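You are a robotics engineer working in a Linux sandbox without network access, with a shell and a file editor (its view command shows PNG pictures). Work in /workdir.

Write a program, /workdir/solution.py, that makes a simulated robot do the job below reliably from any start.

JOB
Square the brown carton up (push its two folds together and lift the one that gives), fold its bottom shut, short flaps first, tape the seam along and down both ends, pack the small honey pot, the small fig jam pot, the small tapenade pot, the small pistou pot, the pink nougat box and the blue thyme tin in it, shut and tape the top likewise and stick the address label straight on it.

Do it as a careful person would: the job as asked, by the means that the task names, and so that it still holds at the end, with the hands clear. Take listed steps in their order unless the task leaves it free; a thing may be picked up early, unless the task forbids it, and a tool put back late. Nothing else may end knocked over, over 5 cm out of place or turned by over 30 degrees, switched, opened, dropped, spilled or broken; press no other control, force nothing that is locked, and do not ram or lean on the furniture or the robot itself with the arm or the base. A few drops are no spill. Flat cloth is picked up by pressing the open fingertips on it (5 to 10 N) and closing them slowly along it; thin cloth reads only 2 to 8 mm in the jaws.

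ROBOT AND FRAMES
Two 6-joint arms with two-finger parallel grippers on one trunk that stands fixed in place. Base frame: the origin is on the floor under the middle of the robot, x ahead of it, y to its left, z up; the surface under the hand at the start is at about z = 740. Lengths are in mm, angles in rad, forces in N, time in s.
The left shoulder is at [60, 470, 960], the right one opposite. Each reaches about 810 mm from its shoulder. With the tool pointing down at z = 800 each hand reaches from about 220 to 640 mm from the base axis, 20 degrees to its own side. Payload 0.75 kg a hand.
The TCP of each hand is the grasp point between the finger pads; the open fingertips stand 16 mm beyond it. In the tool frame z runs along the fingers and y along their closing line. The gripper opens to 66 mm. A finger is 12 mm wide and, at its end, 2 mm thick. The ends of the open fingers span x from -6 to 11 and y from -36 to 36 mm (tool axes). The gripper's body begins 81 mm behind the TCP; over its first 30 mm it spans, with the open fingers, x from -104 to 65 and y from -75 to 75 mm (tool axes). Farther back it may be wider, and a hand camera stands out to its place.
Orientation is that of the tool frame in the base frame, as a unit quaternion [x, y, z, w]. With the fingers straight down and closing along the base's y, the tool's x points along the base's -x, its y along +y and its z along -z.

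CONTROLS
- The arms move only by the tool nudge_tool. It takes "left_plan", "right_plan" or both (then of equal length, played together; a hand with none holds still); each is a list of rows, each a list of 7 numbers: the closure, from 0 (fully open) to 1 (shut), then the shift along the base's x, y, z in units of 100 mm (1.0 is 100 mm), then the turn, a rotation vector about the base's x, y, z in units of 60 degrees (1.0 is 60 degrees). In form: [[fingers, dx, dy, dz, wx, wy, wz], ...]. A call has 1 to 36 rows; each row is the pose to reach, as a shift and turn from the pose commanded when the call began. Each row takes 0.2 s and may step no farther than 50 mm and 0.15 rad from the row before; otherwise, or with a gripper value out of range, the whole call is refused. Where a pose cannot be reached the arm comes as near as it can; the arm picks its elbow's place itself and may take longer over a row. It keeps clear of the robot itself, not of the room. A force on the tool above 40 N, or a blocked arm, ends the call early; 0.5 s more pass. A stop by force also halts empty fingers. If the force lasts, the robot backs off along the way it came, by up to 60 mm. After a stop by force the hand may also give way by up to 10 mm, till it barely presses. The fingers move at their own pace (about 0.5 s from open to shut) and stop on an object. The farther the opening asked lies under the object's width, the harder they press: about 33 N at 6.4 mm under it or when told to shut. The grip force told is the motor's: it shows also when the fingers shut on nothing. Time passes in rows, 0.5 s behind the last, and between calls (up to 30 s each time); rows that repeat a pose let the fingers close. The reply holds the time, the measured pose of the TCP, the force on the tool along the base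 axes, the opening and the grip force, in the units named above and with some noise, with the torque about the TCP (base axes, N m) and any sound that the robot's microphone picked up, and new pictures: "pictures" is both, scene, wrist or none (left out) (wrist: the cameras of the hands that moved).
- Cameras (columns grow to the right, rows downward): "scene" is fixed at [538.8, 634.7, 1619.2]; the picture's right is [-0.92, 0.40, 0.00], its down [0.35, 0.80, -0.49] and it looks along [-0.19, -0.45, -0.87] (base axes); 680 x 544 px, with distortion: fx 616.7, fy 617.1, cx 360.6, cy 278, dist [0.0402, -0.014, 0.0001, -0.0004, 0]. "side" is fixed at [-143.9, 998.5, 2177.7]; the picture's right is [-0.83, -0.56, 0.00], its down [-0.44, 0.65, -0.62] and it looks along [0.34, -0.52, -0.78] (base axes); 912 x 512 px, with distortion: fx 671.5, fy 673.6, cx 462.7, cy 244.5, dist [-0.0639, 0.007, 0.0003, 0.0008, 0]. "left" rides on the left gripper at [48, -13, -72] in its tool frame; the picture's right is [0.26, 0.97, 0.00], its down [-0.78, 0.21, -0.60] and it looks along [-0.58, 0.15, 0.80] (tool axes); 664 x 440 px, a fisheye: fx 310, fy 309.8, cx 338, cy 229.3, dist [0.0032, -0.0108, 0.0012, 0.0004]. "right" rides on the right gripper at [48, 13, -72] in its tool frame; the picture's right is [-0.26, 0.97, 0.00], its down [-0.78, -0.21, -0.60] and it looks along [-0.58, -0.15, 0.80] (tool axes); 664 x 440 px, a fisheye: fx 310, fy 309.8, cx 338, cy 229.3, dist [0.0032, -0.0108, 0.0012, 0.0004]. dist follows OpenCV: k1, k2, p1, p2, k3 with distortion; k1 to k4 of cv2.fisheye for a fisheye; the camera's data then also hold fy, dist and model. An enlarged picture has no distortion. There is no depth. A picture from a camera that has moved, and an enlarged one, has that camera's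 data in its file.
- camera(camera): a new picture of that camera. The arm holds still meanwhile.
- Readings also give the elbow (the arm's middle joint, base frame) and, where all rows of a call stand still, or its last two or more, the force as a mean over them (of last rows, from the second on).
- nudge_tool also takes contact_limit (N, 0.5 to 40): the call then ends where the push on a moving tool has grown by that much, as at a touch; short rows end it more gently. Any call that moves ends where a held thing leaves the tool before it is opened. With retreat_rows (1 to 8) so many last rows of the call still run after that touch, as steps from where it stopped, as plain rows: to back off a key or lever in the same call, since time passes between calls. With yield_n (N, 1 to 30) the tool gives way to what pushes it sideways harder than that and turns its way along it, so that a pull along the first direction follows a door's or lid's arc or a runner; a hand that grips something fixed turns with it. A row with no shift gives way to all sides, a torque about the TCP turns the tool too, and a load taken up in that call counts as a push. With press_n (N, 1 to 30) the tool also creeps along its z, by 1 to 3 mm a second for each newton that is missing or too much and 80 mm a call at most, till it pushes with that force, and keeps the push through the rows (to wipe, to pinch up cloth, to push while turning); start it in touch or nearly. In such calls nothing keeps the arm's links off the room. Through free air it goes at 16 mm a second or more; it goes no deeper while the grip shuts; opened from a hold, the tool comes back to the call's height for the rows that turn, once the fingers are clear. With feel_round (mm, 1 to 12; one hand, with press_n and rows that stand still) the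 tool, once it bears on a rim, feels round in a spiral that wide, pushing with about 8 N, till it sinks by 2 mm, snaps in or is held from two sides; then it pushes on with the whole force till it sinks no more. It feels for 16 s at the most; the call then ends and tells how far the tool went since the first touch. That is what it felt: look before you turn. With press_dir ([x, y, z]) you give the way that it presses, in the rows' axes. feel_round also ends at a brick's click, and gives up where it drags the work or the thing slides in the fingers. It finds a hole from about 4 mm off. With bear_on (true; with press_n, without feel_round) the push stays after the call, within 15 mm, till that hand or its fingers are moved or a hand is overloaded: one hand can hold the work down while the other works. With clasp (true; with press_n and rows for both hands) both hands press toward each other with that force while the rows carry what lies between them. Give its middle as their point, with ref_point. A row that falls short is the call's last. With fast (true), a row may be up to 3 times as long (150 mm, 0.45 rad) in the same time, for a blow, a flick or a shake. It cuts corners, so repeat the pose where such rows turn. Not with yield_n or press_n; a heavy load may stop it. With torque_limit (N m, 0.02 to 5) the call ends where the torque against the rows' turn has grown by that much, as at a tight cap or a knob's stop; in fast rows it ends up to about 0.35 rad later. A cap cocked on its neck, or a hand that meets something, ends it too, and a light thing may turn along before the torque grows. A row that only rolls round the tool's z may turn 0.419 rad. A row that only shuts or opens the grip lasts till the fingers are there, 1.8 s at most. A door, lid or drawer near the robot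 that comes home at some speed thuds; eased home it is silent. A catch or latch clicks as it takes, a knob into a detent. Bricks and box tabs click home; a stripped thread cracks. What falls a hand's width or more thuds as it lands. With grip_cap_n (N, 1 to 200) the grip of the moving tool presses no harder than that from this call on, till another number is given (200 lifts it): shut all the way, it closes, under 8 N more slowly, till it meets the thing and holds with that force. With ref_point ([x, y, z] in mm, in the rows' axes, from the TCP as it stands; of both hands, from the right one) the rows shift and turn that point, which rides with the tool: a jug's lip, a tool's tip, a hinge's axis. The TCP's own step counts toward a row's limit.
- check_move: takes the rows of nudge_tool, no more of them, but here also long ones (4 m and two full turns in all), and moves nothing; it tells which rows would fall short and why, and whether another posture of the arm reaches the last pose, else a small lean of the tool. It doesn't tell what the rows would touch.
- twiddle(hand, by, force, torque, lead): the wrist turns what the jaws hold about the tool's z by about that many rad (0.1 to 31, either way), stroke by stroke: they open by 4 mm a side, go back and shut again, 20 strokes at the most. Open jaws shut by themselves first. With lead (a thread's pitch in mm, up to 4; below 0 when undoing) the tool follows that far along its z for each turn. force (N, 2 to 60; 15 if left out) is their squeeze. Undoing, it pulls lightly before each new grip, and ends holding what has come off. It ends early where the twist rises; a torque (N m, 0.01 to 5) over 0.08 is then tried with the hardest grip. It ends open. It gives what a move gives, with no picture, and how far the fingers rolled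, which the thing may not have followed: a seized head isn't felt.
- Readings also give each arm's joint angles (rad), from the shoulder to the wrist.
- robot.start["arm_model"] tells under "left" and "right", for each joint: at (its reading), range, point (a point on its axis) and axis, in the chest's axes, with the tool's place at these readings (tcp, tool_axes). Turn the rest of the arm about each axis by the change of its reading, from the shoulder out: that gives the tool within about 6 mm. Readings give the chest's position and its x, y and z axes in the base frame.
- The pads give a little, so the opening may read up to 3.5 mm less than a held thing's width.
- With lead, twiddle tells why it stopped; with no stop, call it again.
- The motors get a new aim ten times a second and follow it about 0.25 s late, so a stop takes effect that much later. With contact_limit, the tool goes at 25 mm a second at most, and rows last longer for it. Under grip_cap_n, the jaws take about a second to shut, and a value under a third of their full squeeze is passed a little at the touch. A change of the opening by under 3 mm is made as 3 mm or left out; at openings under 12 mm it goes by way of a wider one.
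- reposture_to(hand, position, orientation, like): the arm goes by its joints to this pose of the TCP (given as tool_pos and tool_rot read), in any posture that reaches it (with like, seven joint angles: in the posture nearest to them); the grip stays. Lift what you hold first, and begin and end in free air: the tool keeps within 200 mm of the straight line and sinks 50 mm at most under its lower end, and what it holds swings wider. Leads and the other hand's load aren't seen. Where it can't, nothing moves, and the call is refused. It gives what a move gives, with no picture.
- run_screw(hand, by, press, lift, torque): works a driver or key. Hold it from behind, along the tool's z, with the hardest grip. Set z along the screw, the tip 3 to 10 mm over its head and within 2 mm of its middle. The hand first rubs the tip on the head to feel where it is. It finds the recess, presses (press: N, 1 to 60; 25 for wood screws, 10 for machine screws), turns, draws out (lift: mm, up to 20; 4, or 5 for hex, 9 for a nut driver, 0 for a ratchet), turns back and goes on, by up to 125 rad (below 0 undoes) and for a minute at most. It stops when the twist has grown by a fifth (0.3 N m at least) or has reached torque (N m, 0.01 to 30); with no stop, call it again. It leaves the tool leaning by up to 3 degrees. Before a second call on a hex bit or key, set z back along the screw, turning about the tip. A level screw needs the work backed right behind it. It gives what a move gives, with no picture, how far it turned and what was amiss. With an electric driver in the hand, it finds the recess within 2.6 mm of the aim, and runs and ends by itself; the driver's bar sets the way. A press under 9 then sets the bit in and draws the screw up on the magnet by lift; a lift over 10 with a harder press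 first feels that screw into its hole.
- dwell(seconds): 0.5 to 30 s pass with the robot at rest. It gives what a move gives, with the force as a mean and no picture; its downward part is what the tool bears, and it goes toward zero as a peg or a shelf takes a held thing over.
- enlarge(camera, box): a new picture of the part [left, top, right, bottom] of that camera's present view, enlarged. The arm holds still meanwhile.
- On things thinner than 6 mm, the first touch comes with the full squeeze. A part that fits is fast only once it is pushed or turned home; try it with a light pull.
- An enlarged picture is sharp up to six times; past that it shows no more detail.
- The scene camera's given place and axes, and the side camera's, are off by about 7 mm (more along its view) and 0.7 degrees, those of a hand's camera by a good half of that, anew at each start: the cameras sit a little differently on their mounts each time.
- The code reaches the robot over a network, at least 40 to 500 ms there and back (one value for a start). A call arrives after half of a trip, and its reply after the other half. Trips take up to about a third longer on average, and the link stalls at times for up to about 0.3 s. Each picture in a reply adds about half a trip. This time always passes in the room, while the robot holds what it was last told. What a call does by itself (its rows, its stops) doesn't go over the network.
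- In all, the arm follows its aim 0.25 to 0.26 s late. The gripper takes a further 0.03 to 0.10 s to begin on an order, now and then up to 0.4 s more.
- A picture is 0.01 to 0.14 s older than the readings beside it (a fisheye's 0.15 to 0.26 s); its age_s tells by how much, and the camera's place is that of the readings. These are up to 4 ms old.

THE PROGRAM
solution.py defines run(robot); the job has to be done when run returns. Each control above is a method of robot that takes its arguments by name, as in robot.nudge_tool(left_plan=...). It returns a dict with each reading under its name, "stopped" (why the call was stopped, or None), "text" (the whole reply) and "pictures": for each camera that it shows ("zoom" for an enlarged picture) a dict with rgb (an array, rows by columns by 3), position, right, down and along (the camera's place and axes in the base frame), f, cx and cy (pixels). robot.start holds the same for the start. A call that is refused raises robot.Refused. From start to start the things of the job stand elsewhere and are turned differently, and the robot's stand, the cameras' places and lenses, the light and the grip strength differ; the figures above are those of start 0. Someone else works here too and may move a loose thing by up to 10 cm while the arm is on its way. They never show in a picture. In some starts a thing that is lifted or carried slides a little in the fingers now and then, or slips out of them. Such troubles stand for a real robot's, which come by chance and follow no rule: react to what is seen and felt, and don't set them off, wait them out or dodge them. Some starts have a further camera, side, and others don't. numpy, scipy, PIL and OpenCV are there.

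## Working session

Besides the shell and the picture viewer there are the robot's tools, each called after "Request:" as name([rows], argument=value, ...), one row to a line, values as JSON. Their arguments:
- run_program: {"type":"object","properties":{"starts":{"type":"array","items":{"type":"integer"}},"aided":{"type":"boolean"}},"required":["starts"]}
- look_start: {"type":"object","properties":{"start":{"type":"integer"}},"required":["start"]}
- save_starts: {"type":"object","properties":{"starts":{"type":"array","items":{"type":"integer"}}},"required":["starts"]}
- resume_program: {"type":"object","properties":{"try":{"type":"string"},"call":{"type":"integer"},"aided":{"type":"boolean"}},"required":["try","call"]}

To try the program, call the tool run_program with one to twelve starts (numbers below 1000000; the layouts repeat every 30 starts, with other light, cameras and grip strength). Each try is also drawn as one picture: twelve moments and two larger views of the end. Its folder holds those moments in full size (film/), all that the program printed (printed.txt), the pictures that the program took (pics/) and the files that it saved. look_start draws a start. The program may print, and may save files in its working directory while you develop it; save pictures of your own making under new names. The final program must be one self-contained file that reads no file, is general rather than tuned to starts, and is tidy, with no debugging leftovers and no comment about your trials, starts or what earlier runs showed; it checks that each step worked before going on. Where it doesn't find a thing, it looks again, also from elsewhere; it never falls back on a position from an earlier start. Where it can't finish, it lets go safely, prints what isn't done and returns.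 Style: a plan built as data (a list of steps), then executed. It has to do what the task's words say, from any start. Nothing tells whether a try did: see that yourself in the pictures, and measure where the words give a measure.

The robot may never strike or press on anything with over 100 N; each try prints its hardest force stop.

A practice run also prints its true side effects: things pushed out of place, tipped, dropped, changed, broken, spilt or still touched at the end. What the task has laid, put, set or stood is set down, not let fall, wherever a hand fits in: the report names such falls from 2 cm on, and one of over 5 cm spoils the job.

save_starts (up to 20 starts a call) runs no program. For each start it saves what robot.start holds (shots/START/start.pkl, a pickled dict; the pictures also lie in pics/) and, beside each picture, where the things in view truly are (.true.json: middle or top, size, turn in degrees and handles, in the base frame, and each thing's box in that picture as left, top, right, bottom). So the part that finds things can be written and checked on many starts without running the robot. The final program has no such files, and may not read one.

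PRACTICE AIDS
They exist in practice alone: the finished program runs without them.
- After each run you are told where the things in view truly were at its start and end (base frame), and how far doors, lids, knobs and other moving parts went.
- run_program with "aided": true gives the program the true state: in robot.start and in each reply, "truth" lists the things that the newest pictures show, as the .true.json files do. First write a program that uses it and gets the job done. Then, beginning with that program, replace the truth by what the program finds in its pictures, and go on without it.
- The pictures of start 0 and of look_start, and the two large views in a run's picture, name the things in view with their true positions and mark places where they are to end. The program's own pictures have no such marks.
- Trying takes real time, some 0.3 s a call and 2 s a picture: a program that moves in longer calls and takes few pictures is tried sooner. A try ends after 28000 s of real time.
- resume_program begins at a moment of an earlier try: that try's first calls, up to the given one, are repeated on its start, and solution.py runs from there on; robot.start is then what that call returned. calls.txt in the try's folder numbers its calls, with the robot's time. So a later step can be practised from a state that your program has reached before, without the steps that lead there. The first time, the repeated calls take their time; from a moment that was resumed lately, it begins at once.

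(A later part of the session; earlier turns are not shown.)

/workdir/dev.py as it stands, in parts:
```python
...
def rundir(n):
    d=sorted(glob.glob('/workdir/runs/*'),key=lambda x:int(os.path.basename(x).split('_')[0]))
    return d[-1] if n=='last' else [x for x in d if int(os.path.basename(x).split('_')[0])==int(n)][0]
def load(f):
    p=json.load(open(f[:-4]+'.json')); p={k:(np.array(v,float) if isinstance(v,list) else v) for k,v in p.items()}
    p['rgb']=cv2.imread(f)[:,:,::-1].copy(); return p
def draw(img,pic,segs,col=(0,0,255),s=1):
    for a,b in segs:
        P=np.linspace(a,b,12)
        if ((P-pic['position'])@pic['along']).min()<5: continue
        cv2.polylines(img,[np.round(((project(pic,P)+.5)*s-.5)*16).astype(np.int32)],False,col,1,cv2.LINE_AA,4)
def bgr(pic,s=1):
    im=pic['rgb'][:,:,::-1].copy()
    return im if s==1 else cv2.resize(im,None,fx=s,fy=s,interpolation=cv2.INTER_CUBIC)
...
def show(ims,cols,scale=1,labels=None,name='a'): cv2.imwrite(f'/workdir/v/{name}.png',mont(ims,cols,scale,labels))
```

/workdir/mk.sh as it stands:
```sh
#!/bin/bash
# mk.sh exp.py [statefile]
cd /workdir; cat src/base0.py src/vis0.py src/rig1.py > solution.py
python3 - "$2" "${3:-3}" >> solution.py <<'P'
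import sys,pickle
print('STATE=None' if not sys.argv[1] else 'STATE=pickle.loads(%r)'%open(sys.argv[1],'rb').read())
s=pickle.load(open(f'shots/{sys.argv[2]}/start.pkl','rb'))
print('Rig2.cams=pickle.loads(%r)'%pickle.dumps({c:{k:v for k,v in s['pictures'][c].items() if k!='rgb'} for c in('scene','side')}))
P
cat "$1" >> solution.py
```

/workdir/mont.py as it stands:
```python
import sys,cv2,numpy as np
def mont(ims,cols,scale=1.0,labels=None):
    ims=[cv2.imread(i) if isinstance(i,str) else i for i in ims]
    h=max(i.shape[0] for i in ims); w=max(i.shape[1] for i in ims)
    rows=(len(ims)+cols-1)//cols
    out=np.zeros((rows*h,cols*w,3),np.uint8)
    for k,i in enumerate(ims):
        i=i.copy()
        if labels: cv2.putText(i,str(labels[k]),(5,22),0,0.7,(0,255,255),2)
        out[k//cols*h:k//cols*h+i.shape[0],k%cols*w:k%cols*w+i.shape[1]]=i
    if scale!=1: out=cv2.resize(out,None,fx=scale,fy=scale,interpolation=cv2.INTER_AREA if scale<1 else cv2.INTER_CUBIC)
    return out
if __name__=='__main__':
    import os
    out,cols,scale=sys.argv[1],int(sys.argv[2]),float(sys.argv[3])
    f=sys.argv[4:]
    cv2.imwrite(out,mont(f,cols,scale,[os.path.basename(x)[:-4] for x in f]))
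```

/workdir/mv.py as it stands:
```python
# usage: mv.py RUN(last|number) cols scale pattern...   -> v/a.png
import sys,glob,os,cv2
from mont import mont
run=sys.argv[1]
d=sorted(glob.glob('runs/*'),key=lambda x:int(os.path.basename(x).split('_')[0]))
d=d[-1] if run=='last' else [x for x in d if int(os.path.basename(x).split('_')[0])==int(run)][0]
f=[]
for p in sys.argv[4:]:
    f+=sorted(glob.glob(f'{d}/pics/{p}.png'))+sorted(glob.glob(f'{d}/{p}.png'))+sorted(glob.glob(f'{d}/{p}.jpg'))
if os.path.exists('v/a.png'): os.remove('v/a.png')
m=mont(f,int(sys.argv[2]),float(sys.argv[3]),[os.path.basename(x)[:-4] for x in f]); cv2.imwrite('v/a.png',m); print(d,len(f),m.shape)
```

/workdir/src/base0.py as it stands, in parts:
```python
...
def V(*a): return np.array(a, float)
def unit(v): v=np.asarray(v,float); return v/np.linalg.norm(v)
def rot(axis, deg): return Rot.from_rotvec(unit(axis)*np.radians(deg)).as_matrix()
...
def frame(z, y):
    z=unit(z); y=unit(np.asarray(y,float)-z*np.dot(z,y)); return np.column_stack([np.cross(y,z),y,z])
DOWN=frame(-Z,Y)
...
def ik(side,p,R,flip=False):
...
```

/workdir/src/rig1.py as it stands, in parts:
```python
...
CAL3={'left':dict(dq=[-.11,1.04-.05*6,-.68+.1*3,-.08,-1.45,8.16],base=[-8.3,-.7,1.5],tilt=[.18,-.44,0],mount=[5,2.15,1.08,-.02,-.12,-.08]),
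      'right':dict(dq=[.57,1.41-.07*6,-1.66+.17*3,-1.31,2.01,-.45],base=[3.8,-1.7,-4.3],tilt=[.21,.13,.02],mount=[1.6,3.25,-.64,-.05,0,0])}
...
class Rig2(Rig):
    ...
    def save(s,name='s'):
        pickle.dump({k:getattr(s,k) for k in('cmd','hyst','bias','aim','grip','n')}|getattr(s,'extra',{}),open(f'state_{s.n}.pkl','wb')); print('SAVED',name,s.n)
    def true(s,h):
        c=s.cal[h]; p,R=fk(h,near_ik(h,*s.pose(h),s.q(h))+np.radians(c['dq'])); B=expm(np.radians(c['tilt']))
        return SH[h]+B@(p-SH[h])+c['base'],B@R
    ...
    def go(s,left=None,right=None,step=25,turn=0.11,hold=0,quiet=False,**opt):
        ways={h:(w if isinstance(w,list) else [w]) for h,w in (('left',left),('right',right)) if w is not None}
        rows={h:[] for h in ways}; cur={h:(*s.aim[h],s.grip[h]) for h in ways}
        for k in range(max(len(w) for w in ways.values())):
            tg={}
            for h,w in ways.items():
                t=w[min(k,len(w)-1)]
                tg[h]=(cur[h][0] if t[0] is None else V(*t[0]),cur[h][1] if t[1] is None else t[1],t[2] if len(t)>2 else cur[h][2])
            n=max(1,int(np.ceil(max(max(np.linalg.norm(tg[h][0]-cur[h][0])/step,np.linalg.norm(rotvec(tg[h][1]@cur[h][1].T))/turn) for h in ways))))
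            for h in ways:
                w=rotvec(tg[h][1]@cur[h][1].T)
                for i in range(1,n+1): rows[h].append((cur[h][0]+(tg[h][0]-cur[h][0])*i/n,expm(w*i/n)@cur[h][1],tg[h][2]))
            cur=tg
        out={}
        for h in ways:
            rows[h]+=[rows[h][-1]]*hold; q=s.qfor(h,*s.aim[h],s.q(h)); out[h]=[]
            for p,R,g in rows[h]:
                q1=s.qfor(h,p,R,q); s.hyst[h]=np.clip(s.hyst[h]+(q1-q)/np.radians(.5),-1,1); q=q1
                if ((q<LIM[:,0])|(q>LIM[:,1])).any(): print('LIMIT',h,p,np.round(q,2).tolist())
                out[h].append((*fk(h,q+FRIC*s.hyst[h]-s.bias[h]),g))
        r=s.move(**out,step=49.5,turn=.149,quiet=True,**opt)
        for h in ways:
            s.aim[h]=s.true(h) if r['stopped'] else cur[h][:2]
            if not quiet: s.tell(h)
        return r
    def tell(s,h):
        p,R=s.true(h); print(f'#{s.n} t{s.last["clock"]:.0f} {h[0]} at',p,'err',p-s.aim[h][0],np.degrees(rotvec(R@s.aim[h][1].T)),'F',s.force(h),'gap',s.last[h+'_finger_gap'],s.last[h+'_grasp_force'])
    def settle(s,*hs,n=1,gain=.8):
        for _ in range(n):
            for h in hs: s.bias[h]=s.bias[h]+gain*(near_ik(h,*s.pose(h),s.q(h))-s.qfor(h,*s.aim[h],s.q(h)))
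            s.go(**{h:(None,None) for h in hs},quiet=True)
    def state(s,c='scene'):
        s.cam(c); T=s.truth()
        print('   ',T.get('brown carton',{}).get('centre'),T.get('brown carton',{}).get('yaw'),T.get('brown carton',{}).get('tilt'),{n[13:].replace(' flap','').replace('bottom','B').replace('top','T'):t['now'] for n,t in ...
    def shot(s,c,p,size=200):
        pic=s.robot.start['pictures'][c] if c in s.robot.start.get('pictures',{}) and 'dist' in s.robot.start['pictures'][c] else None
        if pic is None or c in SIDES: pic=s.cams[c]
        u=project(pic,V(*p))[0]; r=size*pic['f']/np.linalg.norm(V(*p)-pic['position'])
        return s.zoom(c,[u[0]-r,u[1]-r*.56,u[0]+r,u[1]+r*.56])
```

Request:
run_program(starts=[3], aided=true)

```text
start 3: the program ran to its end; ended at 22 s after 12 calls; force stops 0; side effects: none; picture: runs/008_start3/film.png
truly, at the start (base frame, mm): brown carton middle [440.0, 125.0, 742.0], turned -90.0 degrees; small honey pot middle [395.0, 328.0, 769.0], turned -179.0 degrees; brown carton inside top [400.0, 125.0, 838.0], turned -90.0 degrees; small fig jam pot middle [307.0, 326.0, 769.0], turned -179.0 degrees; small tapenade pot middle [393.0, 410.0, 769.0], turned -179.0 degrees; small pistou pot middle [305.0, 408.0, 769.0], turned -179.0 degrees; pink nougat box middle [392.0, 492.0, 762.0], turned -179.0 degrees; blue thyme tin middle [304.0, 490.0, 765.0], turned -179.0 degrees; address label middle [492.0, -265.0, 815.0], turned -90.0 degrees; brown carton back bottom flap middle [346.0, -65.0, 752.0], turned to 0.0 degrees (shut 90.0, open 0.0); brown carton back wall middle [440.0, -65.0, 752.0], turned to 178.0 degrees (shut 90.0, open 0.0); brown carton left bottom flap middle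 [350.0, 135.0, 749.0], turned to 0.0 degrees (shut 90.0, open 0.0); brown carton front bottom flap middle [346.0, 125.0, 742.0], turned to 0.0 degrees (shut 90.0, open 0.0); brown carton left wall middle [440.0, 135.0, 749.0], turned to 2.0 degrees (shut 90.0, open 0.0); preserves board middle [349.0, 409.0, 744.0], turned -179.0 degrees; brown carton back top flap middle [534.0, -65.0, 752.0], turned to 0.0 degrees (shut 90.0, open 0.0)
truly, at the end (base frame, mm): brown carton middle [440.0, 125.0, 742.0], turned -90.0 degrees; small honey pot middle [395.0, 328.0, 769.0], turned -179.0 degrees; brown carton inside top [400.0, 125.0, 838.0], turned -90.0 degrees; small fig jam pot middle [307.0, 326.0, 769.0], turned -179.0 degrees; small tapenade pot middle [393.0, 410.0, 769.0], turned -179.0 degrees; small pistou pot middle [305.0, 408.0, 769.0], turned -179.0 degrees; pink nougat box middle [392.0, 492.0, 762.0], turned -179.0 degrees; blue thyme tin middle [304.0, 490.0, 765.0], turned -179.0 degrees; address label middle [492.0, -265.0, 815.0], turned -90.0 degrees; brown carton left wall middle [440.0, 135.0, 749.0], turned to 2.0 degrees (shut 90.0, open 0.0); brown carton right wall middle [440.0, -75.0, 745.0], turned to 2.0 degrees (shut 90.0, open 0.0); brown carton back wall middle [440.0, -65.0, 752.0], turned to 178.0 degrees (shut 90.0, open 0.0); label feeder middle [520.0, -265.0, 777.0], turned -90.0 degrees; brown carton right bottom flap middle [350.0, -75.0, 745.0], turned to -0.0 degrees (shut 90.0, open 0.0); brown carton back bottom flap middle [346.0, -65.0, 752.0], turned to 0.0 degrees (shut 90.0, open 0.0); brown carton left top flap middle [530.0, 135.0, 749.0], turned to 0.0 degrees (shut 90.0, open 0.0)
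truly, parts that move: brown carton back bottom flap turns from 90 (shut) to 0 (open) degrees: 0 at the start, 0 to 0 on the way, 0 at the end; brown carton back wall turns from 90 (shut) to 0 (open) degrees: 178 at the start, 178 to 178 on the way, 178 at the end; brown carton left bottom flap turns from 90 (shut) to 0 (open) degrees: 0 at the start, 0 to 0 on the way, 0 at the end; brown carton front bottom flap turns from 90 (shut) to 0 (open) degrees: 0 at the start, 0 to 0 on the way, 0 at the end; brown carton left wall turns from 90 (shut) to 0 (open) degrees: 2 at the start, 2 to 2 on the way, 2 at the end; brown carton back top flap turns from 90 (shut) to 0 (open) degrees: 0 at the start, 0 to 0 on the way, 0 at the end; brown carton left top flap turns from 90 (shut) to 0 (open) degrees: 0 at the start, 0 to 0 on the way, 0 at the end; brown carton front top flap turns from 90 (shut) to 0 (open) degrees: 0 at the start, 0 to 0 on the way, 0 at the end
#1 t4 l at [449.4 200.7 993.8] err [-0.6  0.7 -6.2] [0.9 1.6 0. ] F [-9.7  6.6 -3.6] gap 66.0 0.0
#1 t4 r at [ 348.2 -349.7 1009.9] err [-1.8  0.3  9.9] [-0.1  0.9  0.4] F [6.5 3.3 1.9] gap 66.0 0.2
    ["left hand out of reach, approached as far as the arm can: row 11 (row 11: the arm can't take that pose from this posture; short by 10.0 mm and 0.122 rad)"]
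#2 t7 l at [451.7 206.2 993.4] err [ 1.7  6.2 -6.6] [10.4 12.8  1.3] F [ 6.8 -4.5 -0.8] gap 66.0 0.1
#4 t10 l at [451.4 206.9 992.9] err [ 1.4  6.9 -7.1] [10.  12.9  1.7] F [ 6.1 -4.4 -1.6] gap 0.0 25.4
    ["left hand out of reach, approached as far as the arm can: row 2 (row 2: the arm can't take that pose from this posture; short by 1.0 mm and 0.087 rad)"]
#6 t12 l at [453.1 210.  992.9] err [ 3.1 10.  -7.1] [-54.8  52.8  37.1] F [ 6.8 -1.9 -1.6] gap 66.0 0.0
#8 t15 l at [452.7 210.5 992.4] err [ 2.7 10.5 -7.6] [-54.5  52.5  37.3] F [ 6.5 -2.7 -0.7] gap 0.0 26.1
#10 t19 l at [445.1 243.8 855.6] err [5.1 3.8 5.6] [13.3 41.1 71.8] F [-9.   3.4  0.9] gap 65.7 0.1
#10 t19 r at [ 407.2 -181.3  854.2] err [-2.8 -1.3  4.2] [-0.8  1.5  0.1] F [-7.1 -4.2  0.4] gap 66.0 0.1
#11 t22 l at [439.5 256.4 847. ] err [-0.5 16.4 -3. ] [ 8.  -0.3 23.3] F [ 7.2 -3.4 -2.4] gap 65.7 0.1
#11 t22 r at [ 412.5 -177.4  852.7] err [2.5 2.6 2.7] [ 0.2 -0.3  0.3] F [0.7 1.1 2.5] gap 66.0 0.1
SAVED s 12
```

```bash
cd /workdir; python3 - <<'E'
from dev import *
L=pickle.load(open(rundir('last')+'/log.pkl','rb')); ims=[]
for k,(pic,(p,R)) in enumerate(L):
    im=(255*(bgr(pic)/255.)**.5).astype(np.uint8); a=R[:,1] if k<2 else R[:,0]; z=R[:,2]
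    draw(im,pic,[(p+a*i+z*16,p+a*i-z*200) for i in range(-100,101,20)]+[(p-a*100+z*j,p+a*100+z*j) for j in [16]+list(range(0,-201,-20))],(0,255,255))
    draw(im,pic,[(p,p+a*100)],(0,0,255)); ims.append(im)
show(ims,2,1)
E
```

```text
(no output)
```

View /workdir/v/a.png

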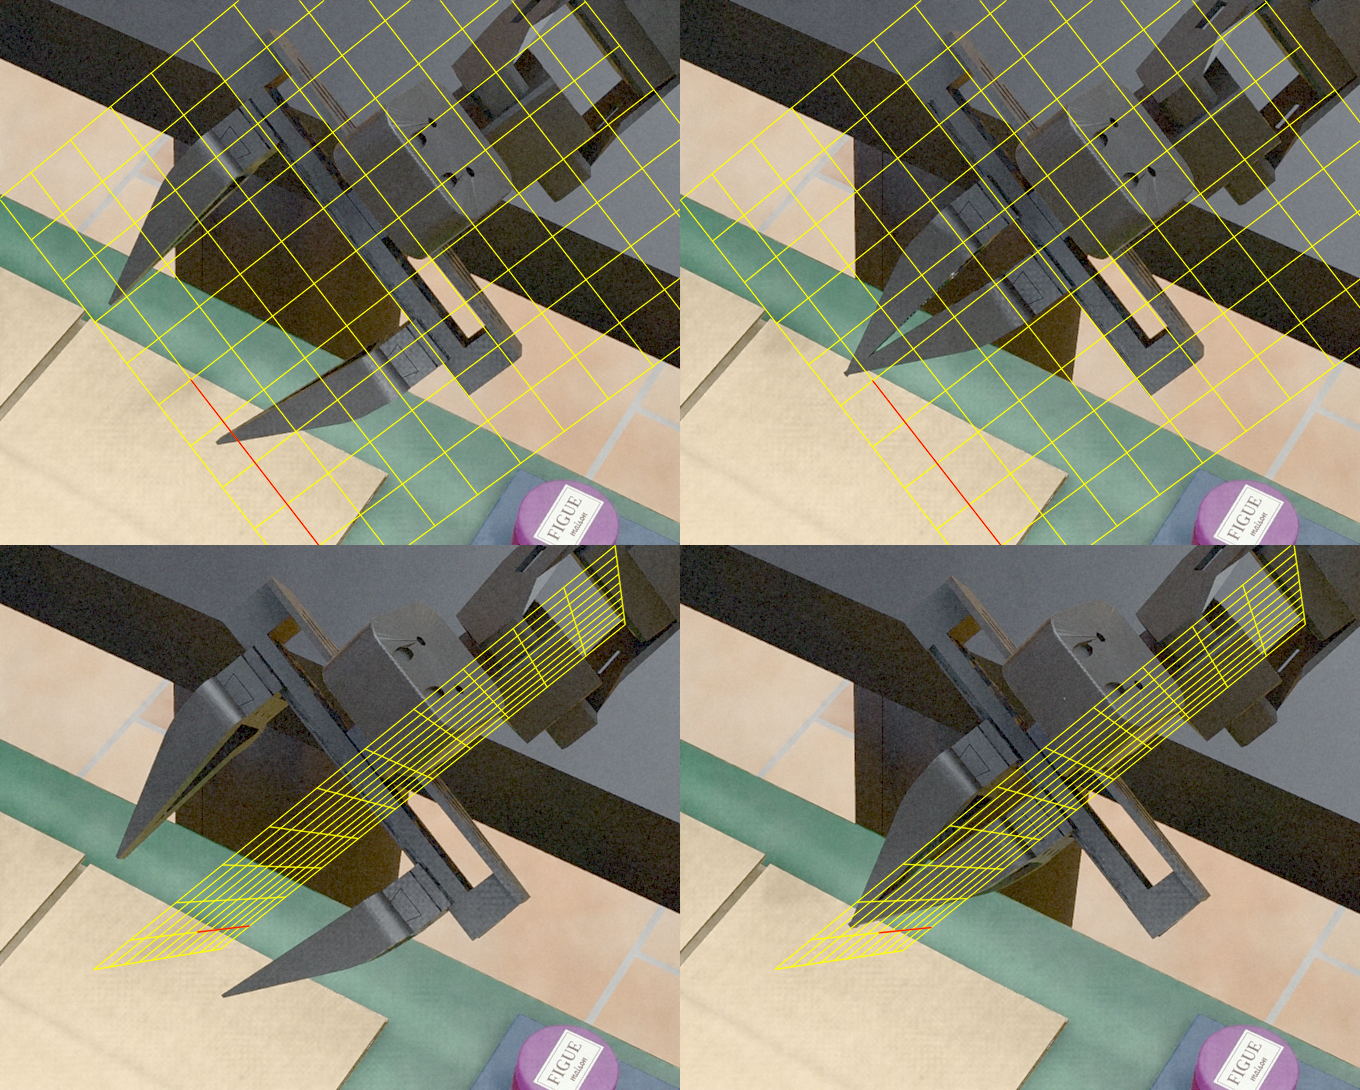

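```bash
cd /workdir; python3 - <<'E'
s=open('src/rig1.py').read()
s=s.replace("s.hyst[h]=np.clip(s.hyst[h]+(q1-q)/np.radians(.5),-1,1); q=q1","s.hyst[h]=np.clip(s.hyst[h]+(q1-q)/np.radians(.5),-1,1)\n                if abs(q1-q).max()>.5: print('JUMP',h,p,np.round(q1,2).tolist())\n                q=q1")
open('src/rig1.py','w').write(s)
E
cat > exp/e5.py <<'E'
def run(robot):
    g=Rig2(robot); log=[]
    RL=rot(X,-15)@rot(Z,90)@DOWN; RR=rot(X,5)@rot(Z,-90)@DOWN
    cam=V(*g.cams['scene']['position']); p=V(450,250,900); d=unit(p-cam)
    g.go(right=(V(350,-350,1000),DOWN),left=(p,DOWN))
    y=-d; z=unit(V(-.3,0,-1)-y*(V(-.3,0,-1)@y)); z=unit(V(.5,-.5,-.3)-y*(V(.5,-.5,-.3)@y))
    R=frame(z,y); print(ik('left',p,R))
    g.go(left=(p,R,1),hold=3); pic=g.shot('scene',p-z*70,130); log.append((pic,g.true('left')))
    pickle.dump(log,open('log.pkl','wb'))
    g.go(left=(p,DOWN))
    L=lambda x,y,z,R=RL:(V(x,y,z)-16*R[:,2],R); Rr=lambda x,y,z,R=RR:(V(x,y,z)-16*R[:,2],R)
    g.go(left=(*L(440,250,820),0),right=(*Rr(438,-185,850),0))
    g.go(left=L(440,250,770),right=Rr(438,-185,770))
    g.settle('left','right'); g.tell('left'); g.tell('right'); g.shot('scene',(440,30,780),300); g.save()
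    g.go(left=L(440,250,738),right=Rr(438,-185,741),step=10)
    g.go(left=L(440,230,738),right=Rr(438,-162,743),step=5); g.shot('scene',(440,30,780),300)
    for a in (10,20,35,50,70,90):
        t=np.radians(a); g.go(right=Rr(438,20-195*np.cos(t)+10,741+190*np.sin(t)),step=10); g.state()
    g.save()
E
./mk.sh exp/e5.py
```

```text
(no output)
```

Request:
run_program(starts=[3], aided=true)

```text
start 3: the program crashed; ended at 38 s after 21 calls; force stops 0; side effects: pc carton left is still touched; picture: runs/009_start3/film.png
truly, at the start (base frame, mm): brown carton middle [440.0, 125.0, 742.0], turned -90.0 degrees; small honey pot middle [395.0, 328.0, 769.0], turned -179.0 degrees; brown carton inside top [400.0, 125.0, 838.0], turned -90.0 degrees; small fig jam pot middle [307.0, 326.0, 769.0], turned -179.0 degrees; small tapenade pot middle [393.0, 410.0, 769.0], turned -179.0 degrees; small pistou pot middle [305.0, 408.0, 769.0], turned -179.0 degrees; pink nougat box middle [392.0, 492.0, 762.0], turned -179.0 degrees; blue thyme tin middle [304.0, 490.0, 765.0], turned -179.0 degrees; address label middle [492.0, -265.0, 815.0], turned -90.0 degrees; brown carton back bottom flap middle [346.0, -65.0, 752.0], turned to 0.0 degrees (shut 90.0, open 0.0); brown carton back wall middle [440.0, -65.0, 752.0], turned to 178.0 degrees (shut 90.0, open 0.0); brown carton left bottom flap middle [350.0, 135.0, 749.0], turned to 0.0 degrees (shut 90.0, open 0.0); brown carton front bottom flap middle [346.0, 125.0, 742.0], turned to 0.0 degrees (shut 90.0, open 0.0); brown carton left wall middle [440.0, 135.0, 749.0], turned to 2.0 degrees (shut 90.0, open 0.0); preserves board middle [349.0, 409.0, 744.0], turned -179.0 degrees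; brown carton back top flap middle [534.0, -65.0, 752.0], turned to 0.0 degrees (shut 90.0, open 0.0)
truly, at the end (base frame, mm): brown carton middle [442.0, 114.0, 744.0], turned -90.0 degrees; small honey pot middle [395.0, 328.0, 769.0], turned -179.0 degrees; brown carton inside top [402.0, 112.0, 841.0], turned -90.0 degrees; small fig jam pot middle [307.0, 326.0, 769.0], turned -179.0 degrees; small tapenade pot middle [393.0, 410.0, 769.0], turned -179.0 degrees; small pistou pot middle [305.0, 408.0, 769.0], turned -179.0 degrees; pink nougat box middle [392.0, 492.0, 762.0], turned -179.0 degrees; blue thyme tin middle [304.0, 490.0, 765.0], turned -179.0 degrees; address label middle [492.0, -265.0, 815.0], turned -90.0 degrees; brown carton left wall middle [442.0, 124.0, 752.0], turned to 2.0 degrees (shut 90.0, open 0.0); brown carton left top flap middle [532.0, 124.0, 752.0], turned to 0.0 degrees (shut 90.0, open 0.0); brown carton front top flap middle [536.0, 114.0, 744.0], turned to 0.0 degrees (shut 90.0, open 0.0); brown carton left bottom flap middle [352.0, 124.0, 752.0], turned to 0.0 degrees (shut 90.0, open 0.0); brown carton front bottom flap middle [348.0, 114.0, 744.0], turned to 0.0 degrees (shut 90.0, open 0.0); brown carton back wall middle [442.0, -76.0, 750.0], turned to 178.0 degrees (shut 90.0, open 0.0); preserves board middle [349.0, 409.0, 744.0], turned -179.0 degrees
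truly, parts that move: brown carton back bottom flap turns from 90 (shut) to 0 (open) degrees: 0 at the start, 0 to 0 on the way, 0 at the end; brown carton back wall turns from 90 (shut) to 0 (open) degrees: 178 at the start, 178 to 178 on the way, 178 at the end; brown carton left bottom flap turns from 90 (shut) to 0 (open) degrees: 0 at the start, 0 to 0 on the way, 0 at the end; brown carton front bottom flap turns from 90 (shut) to 0 (open) degrees: 0 at the start, 0 to 0 on the way, 0 at the end; brown carton left wall turns from 90 (shut) to 0 (open) degrees: 2 at the start, 2 to 2 on the way, 2 at the end; brown carton back top flap turns from 90 (shut) to 0 (open) degrees: 0 at the start, 0 to 0 on the way, 0 at the end; brown carton left top flap turns from 90 (shut) to 0 (open) degrees: 0 at the start, 0 to 0 on the way, 0 at the end; brown carton front top flap turns from 90 (shut) to 0 (open) degrees: 0 at the start, 0 to 0 on the way, 0 at the end
 764.8] err [-3.7  9.5  7.8] [ 0.4 -0.7  1.9] F [-2.6  2.7 11.1] gap 66.0 0.1
#10 t25 l at [462.1 241.3 763.8] err [22.1  7.2 10.3] [-3.1 -4.6  5.1] F [-8.4  7.3  4.5] gap 66.0 0.1
#10 t25 r at [ 440.6 -168.2  758.6] err [ 2.6 -4.8 -0.4] [-0.6  0.  -0.6] F [-7.6 -6.6  4. ] gap 66.0 0.0
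#12 t27 r at [ 439.6 -164.7  788.2] err [ 1.6 -1.3 -1.7] [-0.4 -0.  -0.1] F [ 0.7 -1.4 -4.5] gap 66.0 0.0
    [441.0, 115.0, 744.0] -90.0 1 {'back wall': 178.0, 'left wall': 2.0, 'left T': 0.0, 'back B': 0.0, 'back T': 0.0, 'front T': 0.0}
#14 t29 r at [ 439.9 -155.6  820. ] err [ 1.9 -1.  -1.9] [-0.8 -0.   0. ] F [ 0.8 -0.7 -4.9] gap 66.0 0.0
    [442.0, 115.0, 744.0] -90.0 1 {'back wall': 178.0, 'left wall': 2.0, 'left T': 0.0, 'front T': 0.0, 'back B': 0.0, 'back T': 0.0}
#16 t32 r at [ 441.  -131.4  863.2] err [ 3.  -0.3 -2.7] [-1.   0.2  0.2] F [-1.  -1.1 -3.9] gap 66.0 0.1
    [442.0, 114.0, 744.0] -90.0 1 {'left wall': 2.0, 'left T': 0.0, 'back wall': 178.0, 'front T': 0.0, 'left B': 0.0, 'back B': 0.0, 'back T': 0.0}
#18 t34 r at [443.  -98.1 899.6] err [ 5.  -1.4 -2.9] [-0.9  0.2  0.3] F [-8.3 -9.5 -1.3] gap 66.0 0.0
    [442.0, 114.0, 744.0] -90.0 1 {'left wall': 2.0, 'left T': 0.0, 'front T': 0.0, 'left B': 0.0, 'back wall': 178.0, 'front B': 0.0, 'back T': 0.0}
#20 t37 r at [441.4 -36.3 928.9] err [ 3.4  1.8 -6.6] [-1.   0.1  0.1] F [-11.8 -13.9  -3.6] gap 66.0 0.1
    [442.0, 114.0, 744.0] -90.0 1 {'left wall': 2.0, 'left T': 0.0, 'front T': 0.0, 'left B': 0.0, 'front B': 0.0, 'back wall': 178.0}
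Traceback (most recent call last):
  File "solution.py", line 230, in run
    t=np.radians(a); g.go(right=Rr(438,20-195*np.cos(t)+10,741+190*np.sin(t)),step=10); g.state()
                     ~~~~^^^^^^^^^^^^^^^^^^^^^^^^^^^^^^^^^^^^^^^^^^^^^^^^^^^^^^^^^^^^^
  File "solution.py", line 187, in go
    q1=s.qfor(h,p,R,q); s.hyst[h]=np.clip(s.hyst[h]+(q1-q)/np.radians(.5),-1,1)
  File "solution.py", line 169, in qfor
    return near_ik(h,SH[h]+B.T@(p-c['base']-SH[h]),B.T@R,ref)-np.radians(c['dq'])
           ~~~~~~~^^^^^^^^^^^^^^^^^^^^^^^^^^^^^^^^^^^^^^^^^^^
  File "solution.py", line 153, in near_ik
    if not c: raise ValueError(f'{h} cannot reach {p}')
              ^^^^^^^^^^^^^^^^^^^^^^^^^^^^^^^^^^^^^^^^^
ValueError: right cannot reach [434.4  -8.  943.8]
```

```bash
cd /workdir; python3 - <<'E'
from dev import *
L=pickle.load(open(rundir('last')+'/log.pkl','rb')); ims=[]
for k,(pic,(p,R)) in enumerate(L):
    im=(255*(bgr(pic)/255.)**.5).astype(np.uint8); a=R[:,0]; z=R[:,2]
    draw(im,pic,[(p+a*i+z*16,p+a*i-z*200) for i in range(-100,101,20)]+[(p-a*100+z*j,p+a*100+z*j) for j in [16]+list(range(0,-201,-20))],(0,255,255))
    draw(im,pic,[(p,p+a*100)],(0,0,255)); ims.append(im)
F=sorted(glob.glob(rundir('last')+'/pics/*.png'))[5:]
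show(ims+[F[i] for i in (0,1,3,5,7)],3,.8)
E
```

```text
Traceback (most recent call last):
  File "<stdin>", line 8, in <module>
IndexError: list index out of range
```

View /workdir/v/a.png

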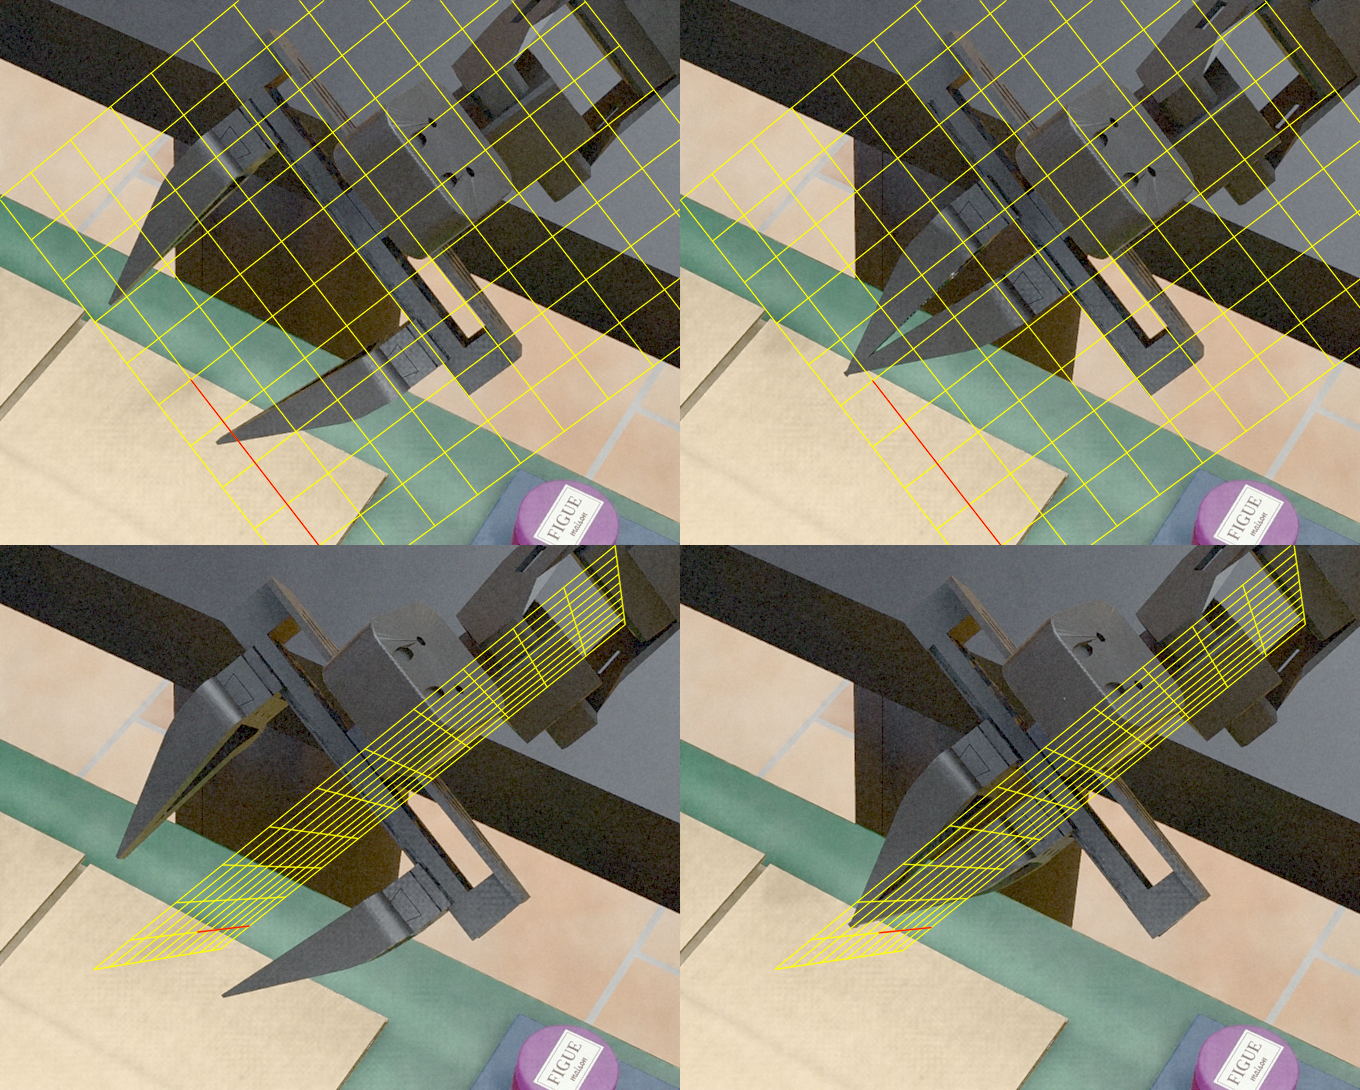

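```bash
cd /workdir; echo "if os.path.exists('/workdir/v/a.png'): os.remove('/workdir/v/a.png')" >> dev.py; head -14 runs/009*/printed.txt | cut -c1-220; python3 - <<'E'
from dev import *
L=pickle.load(open(rundir('last')+'/log.pkl','rb')); ims=[]
for k,(pic,(p,R)) in enumerate(L):
    im=(255*(bgr(pic)/255.)**.5).astype(np.uint8); a=R[:,0]; z=R[:,2]
    draw(im,pic,[(p+a*i+z*16,p+a*i-z*200) for i in range(-100,101,20)]+[(p-a*100+z*j,p+a*100+z*j) for j in [16]+list(range(0,-201,-20))],(0,255,255))
    draw(im,pic,[(p,p+a*100)],(0,0,255)); ims.append(im)
F=sorted(glob.glob(rundir('last')+'/pics/*.png'))[5:]
show(ims+[F[i] for i in (0,1)],3,.9)
E
```

```text
#1 t4 l at [447.5 252.5 895.5] err [-2.5  2.5 -4.5] [ 0.8  1.7 -0.1] F [-8.1  4.5 -0.7] gap 66.0 0.0
#1 t4 r at [ 348.4 -349.3 1009.5] err [-1.6  0.7  9.5] [-0.1  0.8  0.3] F [6.5 3.  1.4] gap 66.0 0.2
[0.4 0.3 2.5 2.8 1.  2.2]
JUMP left [450. 250. 900.] [0.6, 0.14, 2.27, -2.17, 0.29, 1.56]
JUMP left [450. 250. 900.] [0.5, 0.21, 2.41, 3.1, 0.66, 2.16]
LIMIT left [450. 250. 900.] [0.5, 0.21, 2.41, 3.1, 0.66, 2.16]
    ['left hand out of reach, approached as far as the arm can: row 16 (row 16: joint 4 at its end (1 is at the shoulder); short by 2.0 mm and 0.052 rad)']
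#2 t8 l at [446.9 250.7 893.5] err [-3.1  0.7 -6.5] [-1.8 16.7 16.4] F [ 1.1 -2.   4. ] gap 0.0 25.3
LIMIT left [450. 250. 900.] [0.5, 0.21, 2.41, 3.1, 0.66, 2.16]
JUMP left [450. 250. 900.] [0.53, 0.18, 2.39, -3.03, 0.55, 2.13]
JUMP left [450. 250. 900.] [0.61, 0.14, 2.22, -1.65, 0.27, 1.13]
#4 t13 l at [448.9 252.3 890.8] err [-1.1  2.3 -9.2] [-1.2 17.6 15.5] F [-11.    4.   -0.7] gap 0.0 26.0
#5 t17 l at [435.8 260.4 822.5] err [ -4.2   6.2 -13. ] [-14.8   3.8  16.1] F [ 7.8 -0.8 -4.7] gap 66.0 0.0
#5 t17 r at [ 435.1 -187.8  867.8] err [-2.9 -1.4  1.9] [-0.8  1.2  0.6] F [-7.4 -6.   0. ] gap 66.0 0.0
```

View /workdir/v/a.png

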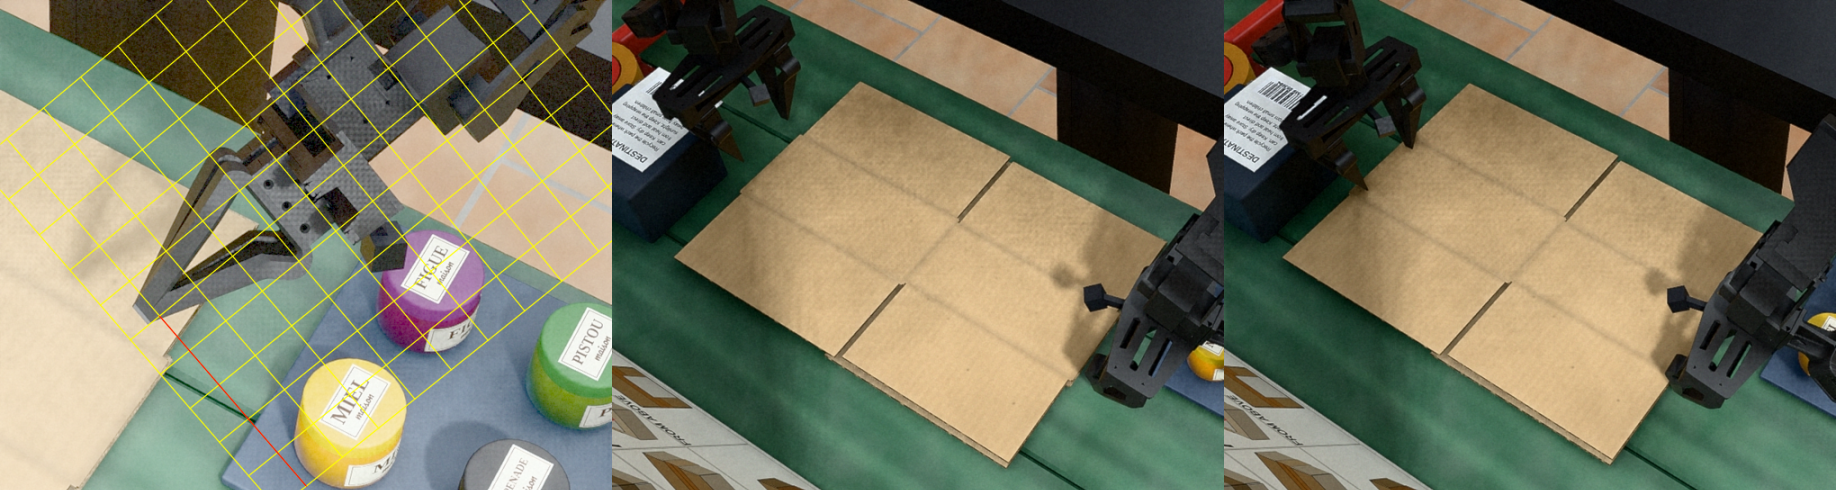

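```bash
cd /workdir
cat > exp/e5.py <<'E'
def tip(p,R,y=0): return (V(*p)-16*R[:,2]-y*R[:,1],R)
def run(robot):
    g=Rig2(robot)
    A=rot(X,-15)@DOWN; B=rot(X,15)@DOWN
    g.go(left=(*tip((420,180,800),A),1),right=(*tip((420,-110,800),B),1)); g.settle('left','right')
    g.go(left=tip((420,180,744),A),right=tip((420,-110,746),B),step=15)
    g.go(left=tip((360,180,744),A),right=tip((360,-110,746),B),step=10)
    g.go(left=tip((365,180,800),A),right=(*tip((365,-110,800),B),0)); T=g.state(); c=V(*T['brown carton']['centre']); x=c[0]; yl=c[1]+105; yr=c[1]-295
    A=rot(X,-10)@DOWN; B=rot(X,20)@DOWN
    g.go(left=tip((x,yl+15,770),A),right=tip((x,yr-15,770),B,-33)); g.settle('left','right')
    g.go(left=tip((x,yl+15,738),A),right=tip((x,yr-15,739),B,-33),step=10)
    g.go(left=tip((x,yl-3,738),A),right=tip((x,yr+8,740),B,-33),step=5); g.shot('scene',(x,30,780),300); g.save()
    for a in (5,10,20,35,50):
        t=np.radians(a); g.go(right=tip((x,yr+190-190*np.cos(t)+8,740+190*np.sin(t)),rot(X,20+a*.4)@DOWN,-33),step=8); g.state()
    g.shot('scene',(x,30,780),300); g.save()
E
./mk.sh exp/e5.py; cat > pr.sh <<'E'
#!/bin/bash
cat $(ls -d /workdir/runs/*/ | sort -V | tail -1)printed.txt | cut -c1-${1:-230}
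E
chmod +x pr.sh
```

```text
(no output)
```

Request:
run_program(starts=[3], aided=true)

```text
start 3: the program ran to its end; ended at 31 s after 22 calls; force stops 0; side effects: pc carton right bottom is still touched; pc carton left is still touched; picture: runs/010_start3/film.png
truly, at the start (base frame, mm): brown carton middle [440.0, 125.0, 742.0], turned -90.0 degrees; small honey pot middle [395.0, 328.0, 769.0], turned -179.0 degrees; brown carton inside top [400.0, 125.0, 838.0], turned -90.0 degrees; small fig jam pot middle [307.0, 326.0, 769.0], turned -179.0 degrees; small tapenade pot middle [393.0, 410.0, 769.0], turned -179.0 degrees; small pistou pot middle [305.0, 408.0, 769.0], turned -179.0 degrees; pink nougat box middle [392.0, 492.0, 762.0], turned -179.0 degrees; blue thyme tin middle [304.0, 490.0, 765.0], turned -179.0 degrees; address label middle [492.0, -265.0, 815.0], turned -90.0 degrees; brown carton back bottom flap middle [346.0, -65.0, 752.0], turned to 0.0 degrees (shut 90.0, open 0.0); brown carton back wall middle [440.0, -65.0, 752.0], turned to 178.0 degrees (shut 90.0, open 0.0); brown carton left bottom flap middle [350.0, 135.0, 749.0], turned to 0.0 degrees (shut 90.0, open 0.0); brown carton front bottom flap middle [346.0, 125.0, 742.0], turned to 0.0 degrees (shut 90.0, open 0.0); brown carton left wall middle [440.0, 135.0, 749.0], turned to 2.0 degrees (shut 90.0, open 0.0); preserves board middle [349.0, 409.0, 744.0], turned -179.0 degrees; brown carton back top flap middle [534.0, -65.0, 752.0], turned to 0.0 degrees (shut 90.0, open 0.0)
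truly, at the end (base frame, mm): brown carton middle [405.0, 143.0, 789.0], turned -79.0 degrees; small honey pot middle [395.0, 328.0, 769.0], turned -179.0 degrees; brown carton inside top [359.0, 179.0, 876.0], turned -79.0 degrees; small fig jam pot middle [307.0, 326.0, 769.0], turned -179.0 degrees; small tapenade pot middle [393.0, 410.0, 769.0], turned -179.0 degrees; small pistou pot middle [305.0, 408.0, 769.0], turned -179.0 degrees; pink nougat box middle [392.0, 492.0, 762.0], turned -179.0 degrees; blue thyme tin middle [304.0, 490.0, 765.0], turned -179.0 degrees; address label middle [492.0, -265.0, 815.0], turned -90.0 degrees; brown carton right wall middle [437.0, -31.0, 882.0], turned to 2.0 degrees (shut 90.0, open 0.0); brown carton back wall middle [435.0, -19.0, 883.0], turned to 178.0 degrees (shut 90.0, open 0.0); brown carton right bottom flap middle [349.0, -47.0, 883.0], turned to -0.1 degrees (shut 90.0, open 0.0); brown carton back bottom flap middle [343.0, -36.0, 884.0], turned to 0.4 degrees (shut 90.0, open 0.0); brown carton left wall middle [403.0, 155.0, 791.0], turned to 2.0 degrees (shut 90.0, open 0.0); brown carton left top flap middle [491.0, 171.0, 790.0], turned to 0.0 degrees (shut 90.0, open 0.0); brown carton front top flap middle [497.0, 160.0, 788.0], turned to 0.0 degrees (shut 90.0, open 0.0)
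truly, parts that move: brown carton back bottom flap turns from 90 (shut) to 0 (open) degrees: 0 at the start, 0 to 0.4 on the way, 0.4 at the end; brown carton back wall turns from 90 (shut) to 0 (open) degrees: 178 at the start, 178 to 178 on the way, 178 at the end; brown carton left bottom flap turns from 90 (shut) to 0 (open) degrees: 0 at the start, 0 to 0 on the way, 0 at the end; brown carton front bottom flap turns from 90 (shut) to 0 (open) degrees: 0 at the start, 0 to 0 on the way, 0 at the end; brown carton left wall turns from 90 (shut) to 0 (open) degrees: 2 at the start, 2 to 2 on the way, 2 at the end; brown carton back top flap turns from 90 (shut) to 0 (open) degrees: 0 at the start, 0 to 0 on the way, 0 at the end; brown carton left top flap turns from 90 (shut) to 0 (open) degrees: 0 at the start, 0 to 0 on the way, 0 at the end; brown carton front top flap turns from 90 (shut) to 0 (open) degrees: 0 at the start, 0 to 0 on the way, 0 at the end
 0.5 2.7] gap 0.0 25.5
#4 t8 l at [366.6 185.  764.5] err [6.6 0.9 5. ] [-0.6 -1.   0.5] F [ 7.6 -2.9  0.2] gap 0.0 25.1
#4 t8 r at [ 357.1 -114.2  765.4] err [-2.9 -0.1  4. ] [-0.1 -0.   0.6] F [ 6.6  5.9 -4.7] gap 0.0 25.8
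#5 t10 l at [364.6 183.9 814.1] err [-0.4 -0.3 -1.3] [ 0.2 -0.2 -0.4] F [ 0.6 -0.3 -3.9] gap 0.0 25.6
#5 t10 r at [ 362.7 -112.5  819.5] err [-2.3  1.6  4. ] [-0.5 -0.1  1. ] F [ 0.1 -0.7 -4.7] gap 65.7 0.0
    [407.0, 131.0, 742.0] -77.0 0 {'back B': 0.4, 'left wall': 2.0, 'left B': 0.0, 'front B': 0.0, 'back wall': 178.0, 'left T': 0.0, 'front T': 0.0}
#7 t12 l at [406.1 254.6 784.9] err [-0.9  0.8 -0.8] [ 0.1 -0.1 -0.4] F [-7.2  3.3  1.8] gap 0.0 24.8
#7 t12 r at [ 405.5 -154.8  799.2] err [-1.5 -1.3  2.9] [-0.7 -0.   0. ] F [0.9 1.6 3.3] gap 65.7 0.1
#9 t15 l at [409.4 252.5 756. ] err [ 2.4 -1.3  2.2] [-0.3 -0.1  0.5] F [-4.6  1.3  6.5] gap 0.0 25.6
#9 t15 r at [ 405.7 -153.7  767.1] err [-1.3 -0.3  1.7] [0.1 0.1 0. ] F [0.5 0.1 4. ] gap 65.7 0.0
#10 t17 l at [411.1 250.1 756. ] err [ 4.1 14.3  2.3] [0.3 0.6 1.7] F [-12.8  14.   16.1] gap 0.0 25.3
#10 t17 r at [ 410.  -137.4  765. ] err [ 3.  -6.9 -1.4] [-0.4 -0.2 -0.2] F [-7.7 -7.9  3.5] gap 66.0 1.1
SAVED s 11
#12 t19 r at [ 410.2 -137.8  779.6] err [ 3.2 -7.1 -4.2] [-0.8  0.1 -0.2] F [ 7.9  2.2 -5.2] gap 66.0 0.2
    [408.0, 136.0, 745.0] -77.0 2 {'back B': 0.4, 'back wall': 178.0, 'left wall': 2.0, 'left T': 0.0, 'front T': 0.0, 'left B': 0.0, 'front B': 0.0}
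#14 t21 r at [ 410.4 -138.   797.5] err [ 3.4 -8.5 -3.6] [-0.7  0.1 -0.3] F [ 6.7  2.3 -4.2] gap 66.0 0.3
    [408.0, 136.0, 750.0] -77.0 4 {'back B': 0.4, 'left wall': 2.0, 'back wall': 178.0, 'left T': 0.0, 'front T': 0.0, 'left B': 0.0, 'front B': 0.0}
#16 t24 r at [ 411.9 -132.7  830.3] err [ 4.9 -9.8 -4.3] [-0.9  0.4 -0.8] F [ 3.5  0.  -4.4] gap 66.0 1.1
    [408.0, 137.0, 759.0] -77.0 10 {'back B': 0.4, 'left wall': 2.0, 'back wall': 178.0, 'left T': 0.0, 'front T': 0.0, 'left B': 0.0, 'front B': 0.0}
#18 t27 r at [ 418.3 -110.9  879.2] err [11.3 -7.7 -1.5] [-0.3 -0.4 -1.3] F [-0.2 -4.  -3.4] gap 66.0 1.3
    [407.0, 140.0, 776.0] -78.0 19 {'back wall': 178.0, 'back B': 0.4, 'left wall': 2.0, 'left T': 0.0, 'front T': 0.0, 'right T': -0.0, 'left B': 0.0}
#20 t29 r at [411.7 -73.1 917.6] err [ 4.7  0.  -1.5] [-0.4 -0.1 -0.1] F [-0.4 -2.  -3.7] gap 66.0 0.3
    [405.0, 144.0, 789.0] -79.0 26 {'back wall': 178.0, 'back B': 0.4, 'left wall': 2.0, 'left T': 0.0, 'front T': 0.0, 'right T': -0.0, 'back T': 0.0}
SAVED s 22
```

```bash
cd /workdir; python3 mv.py last 2 0.9 '*zoom'
```

```text
runs/010_start3 2 (490, 1224, 3)
```

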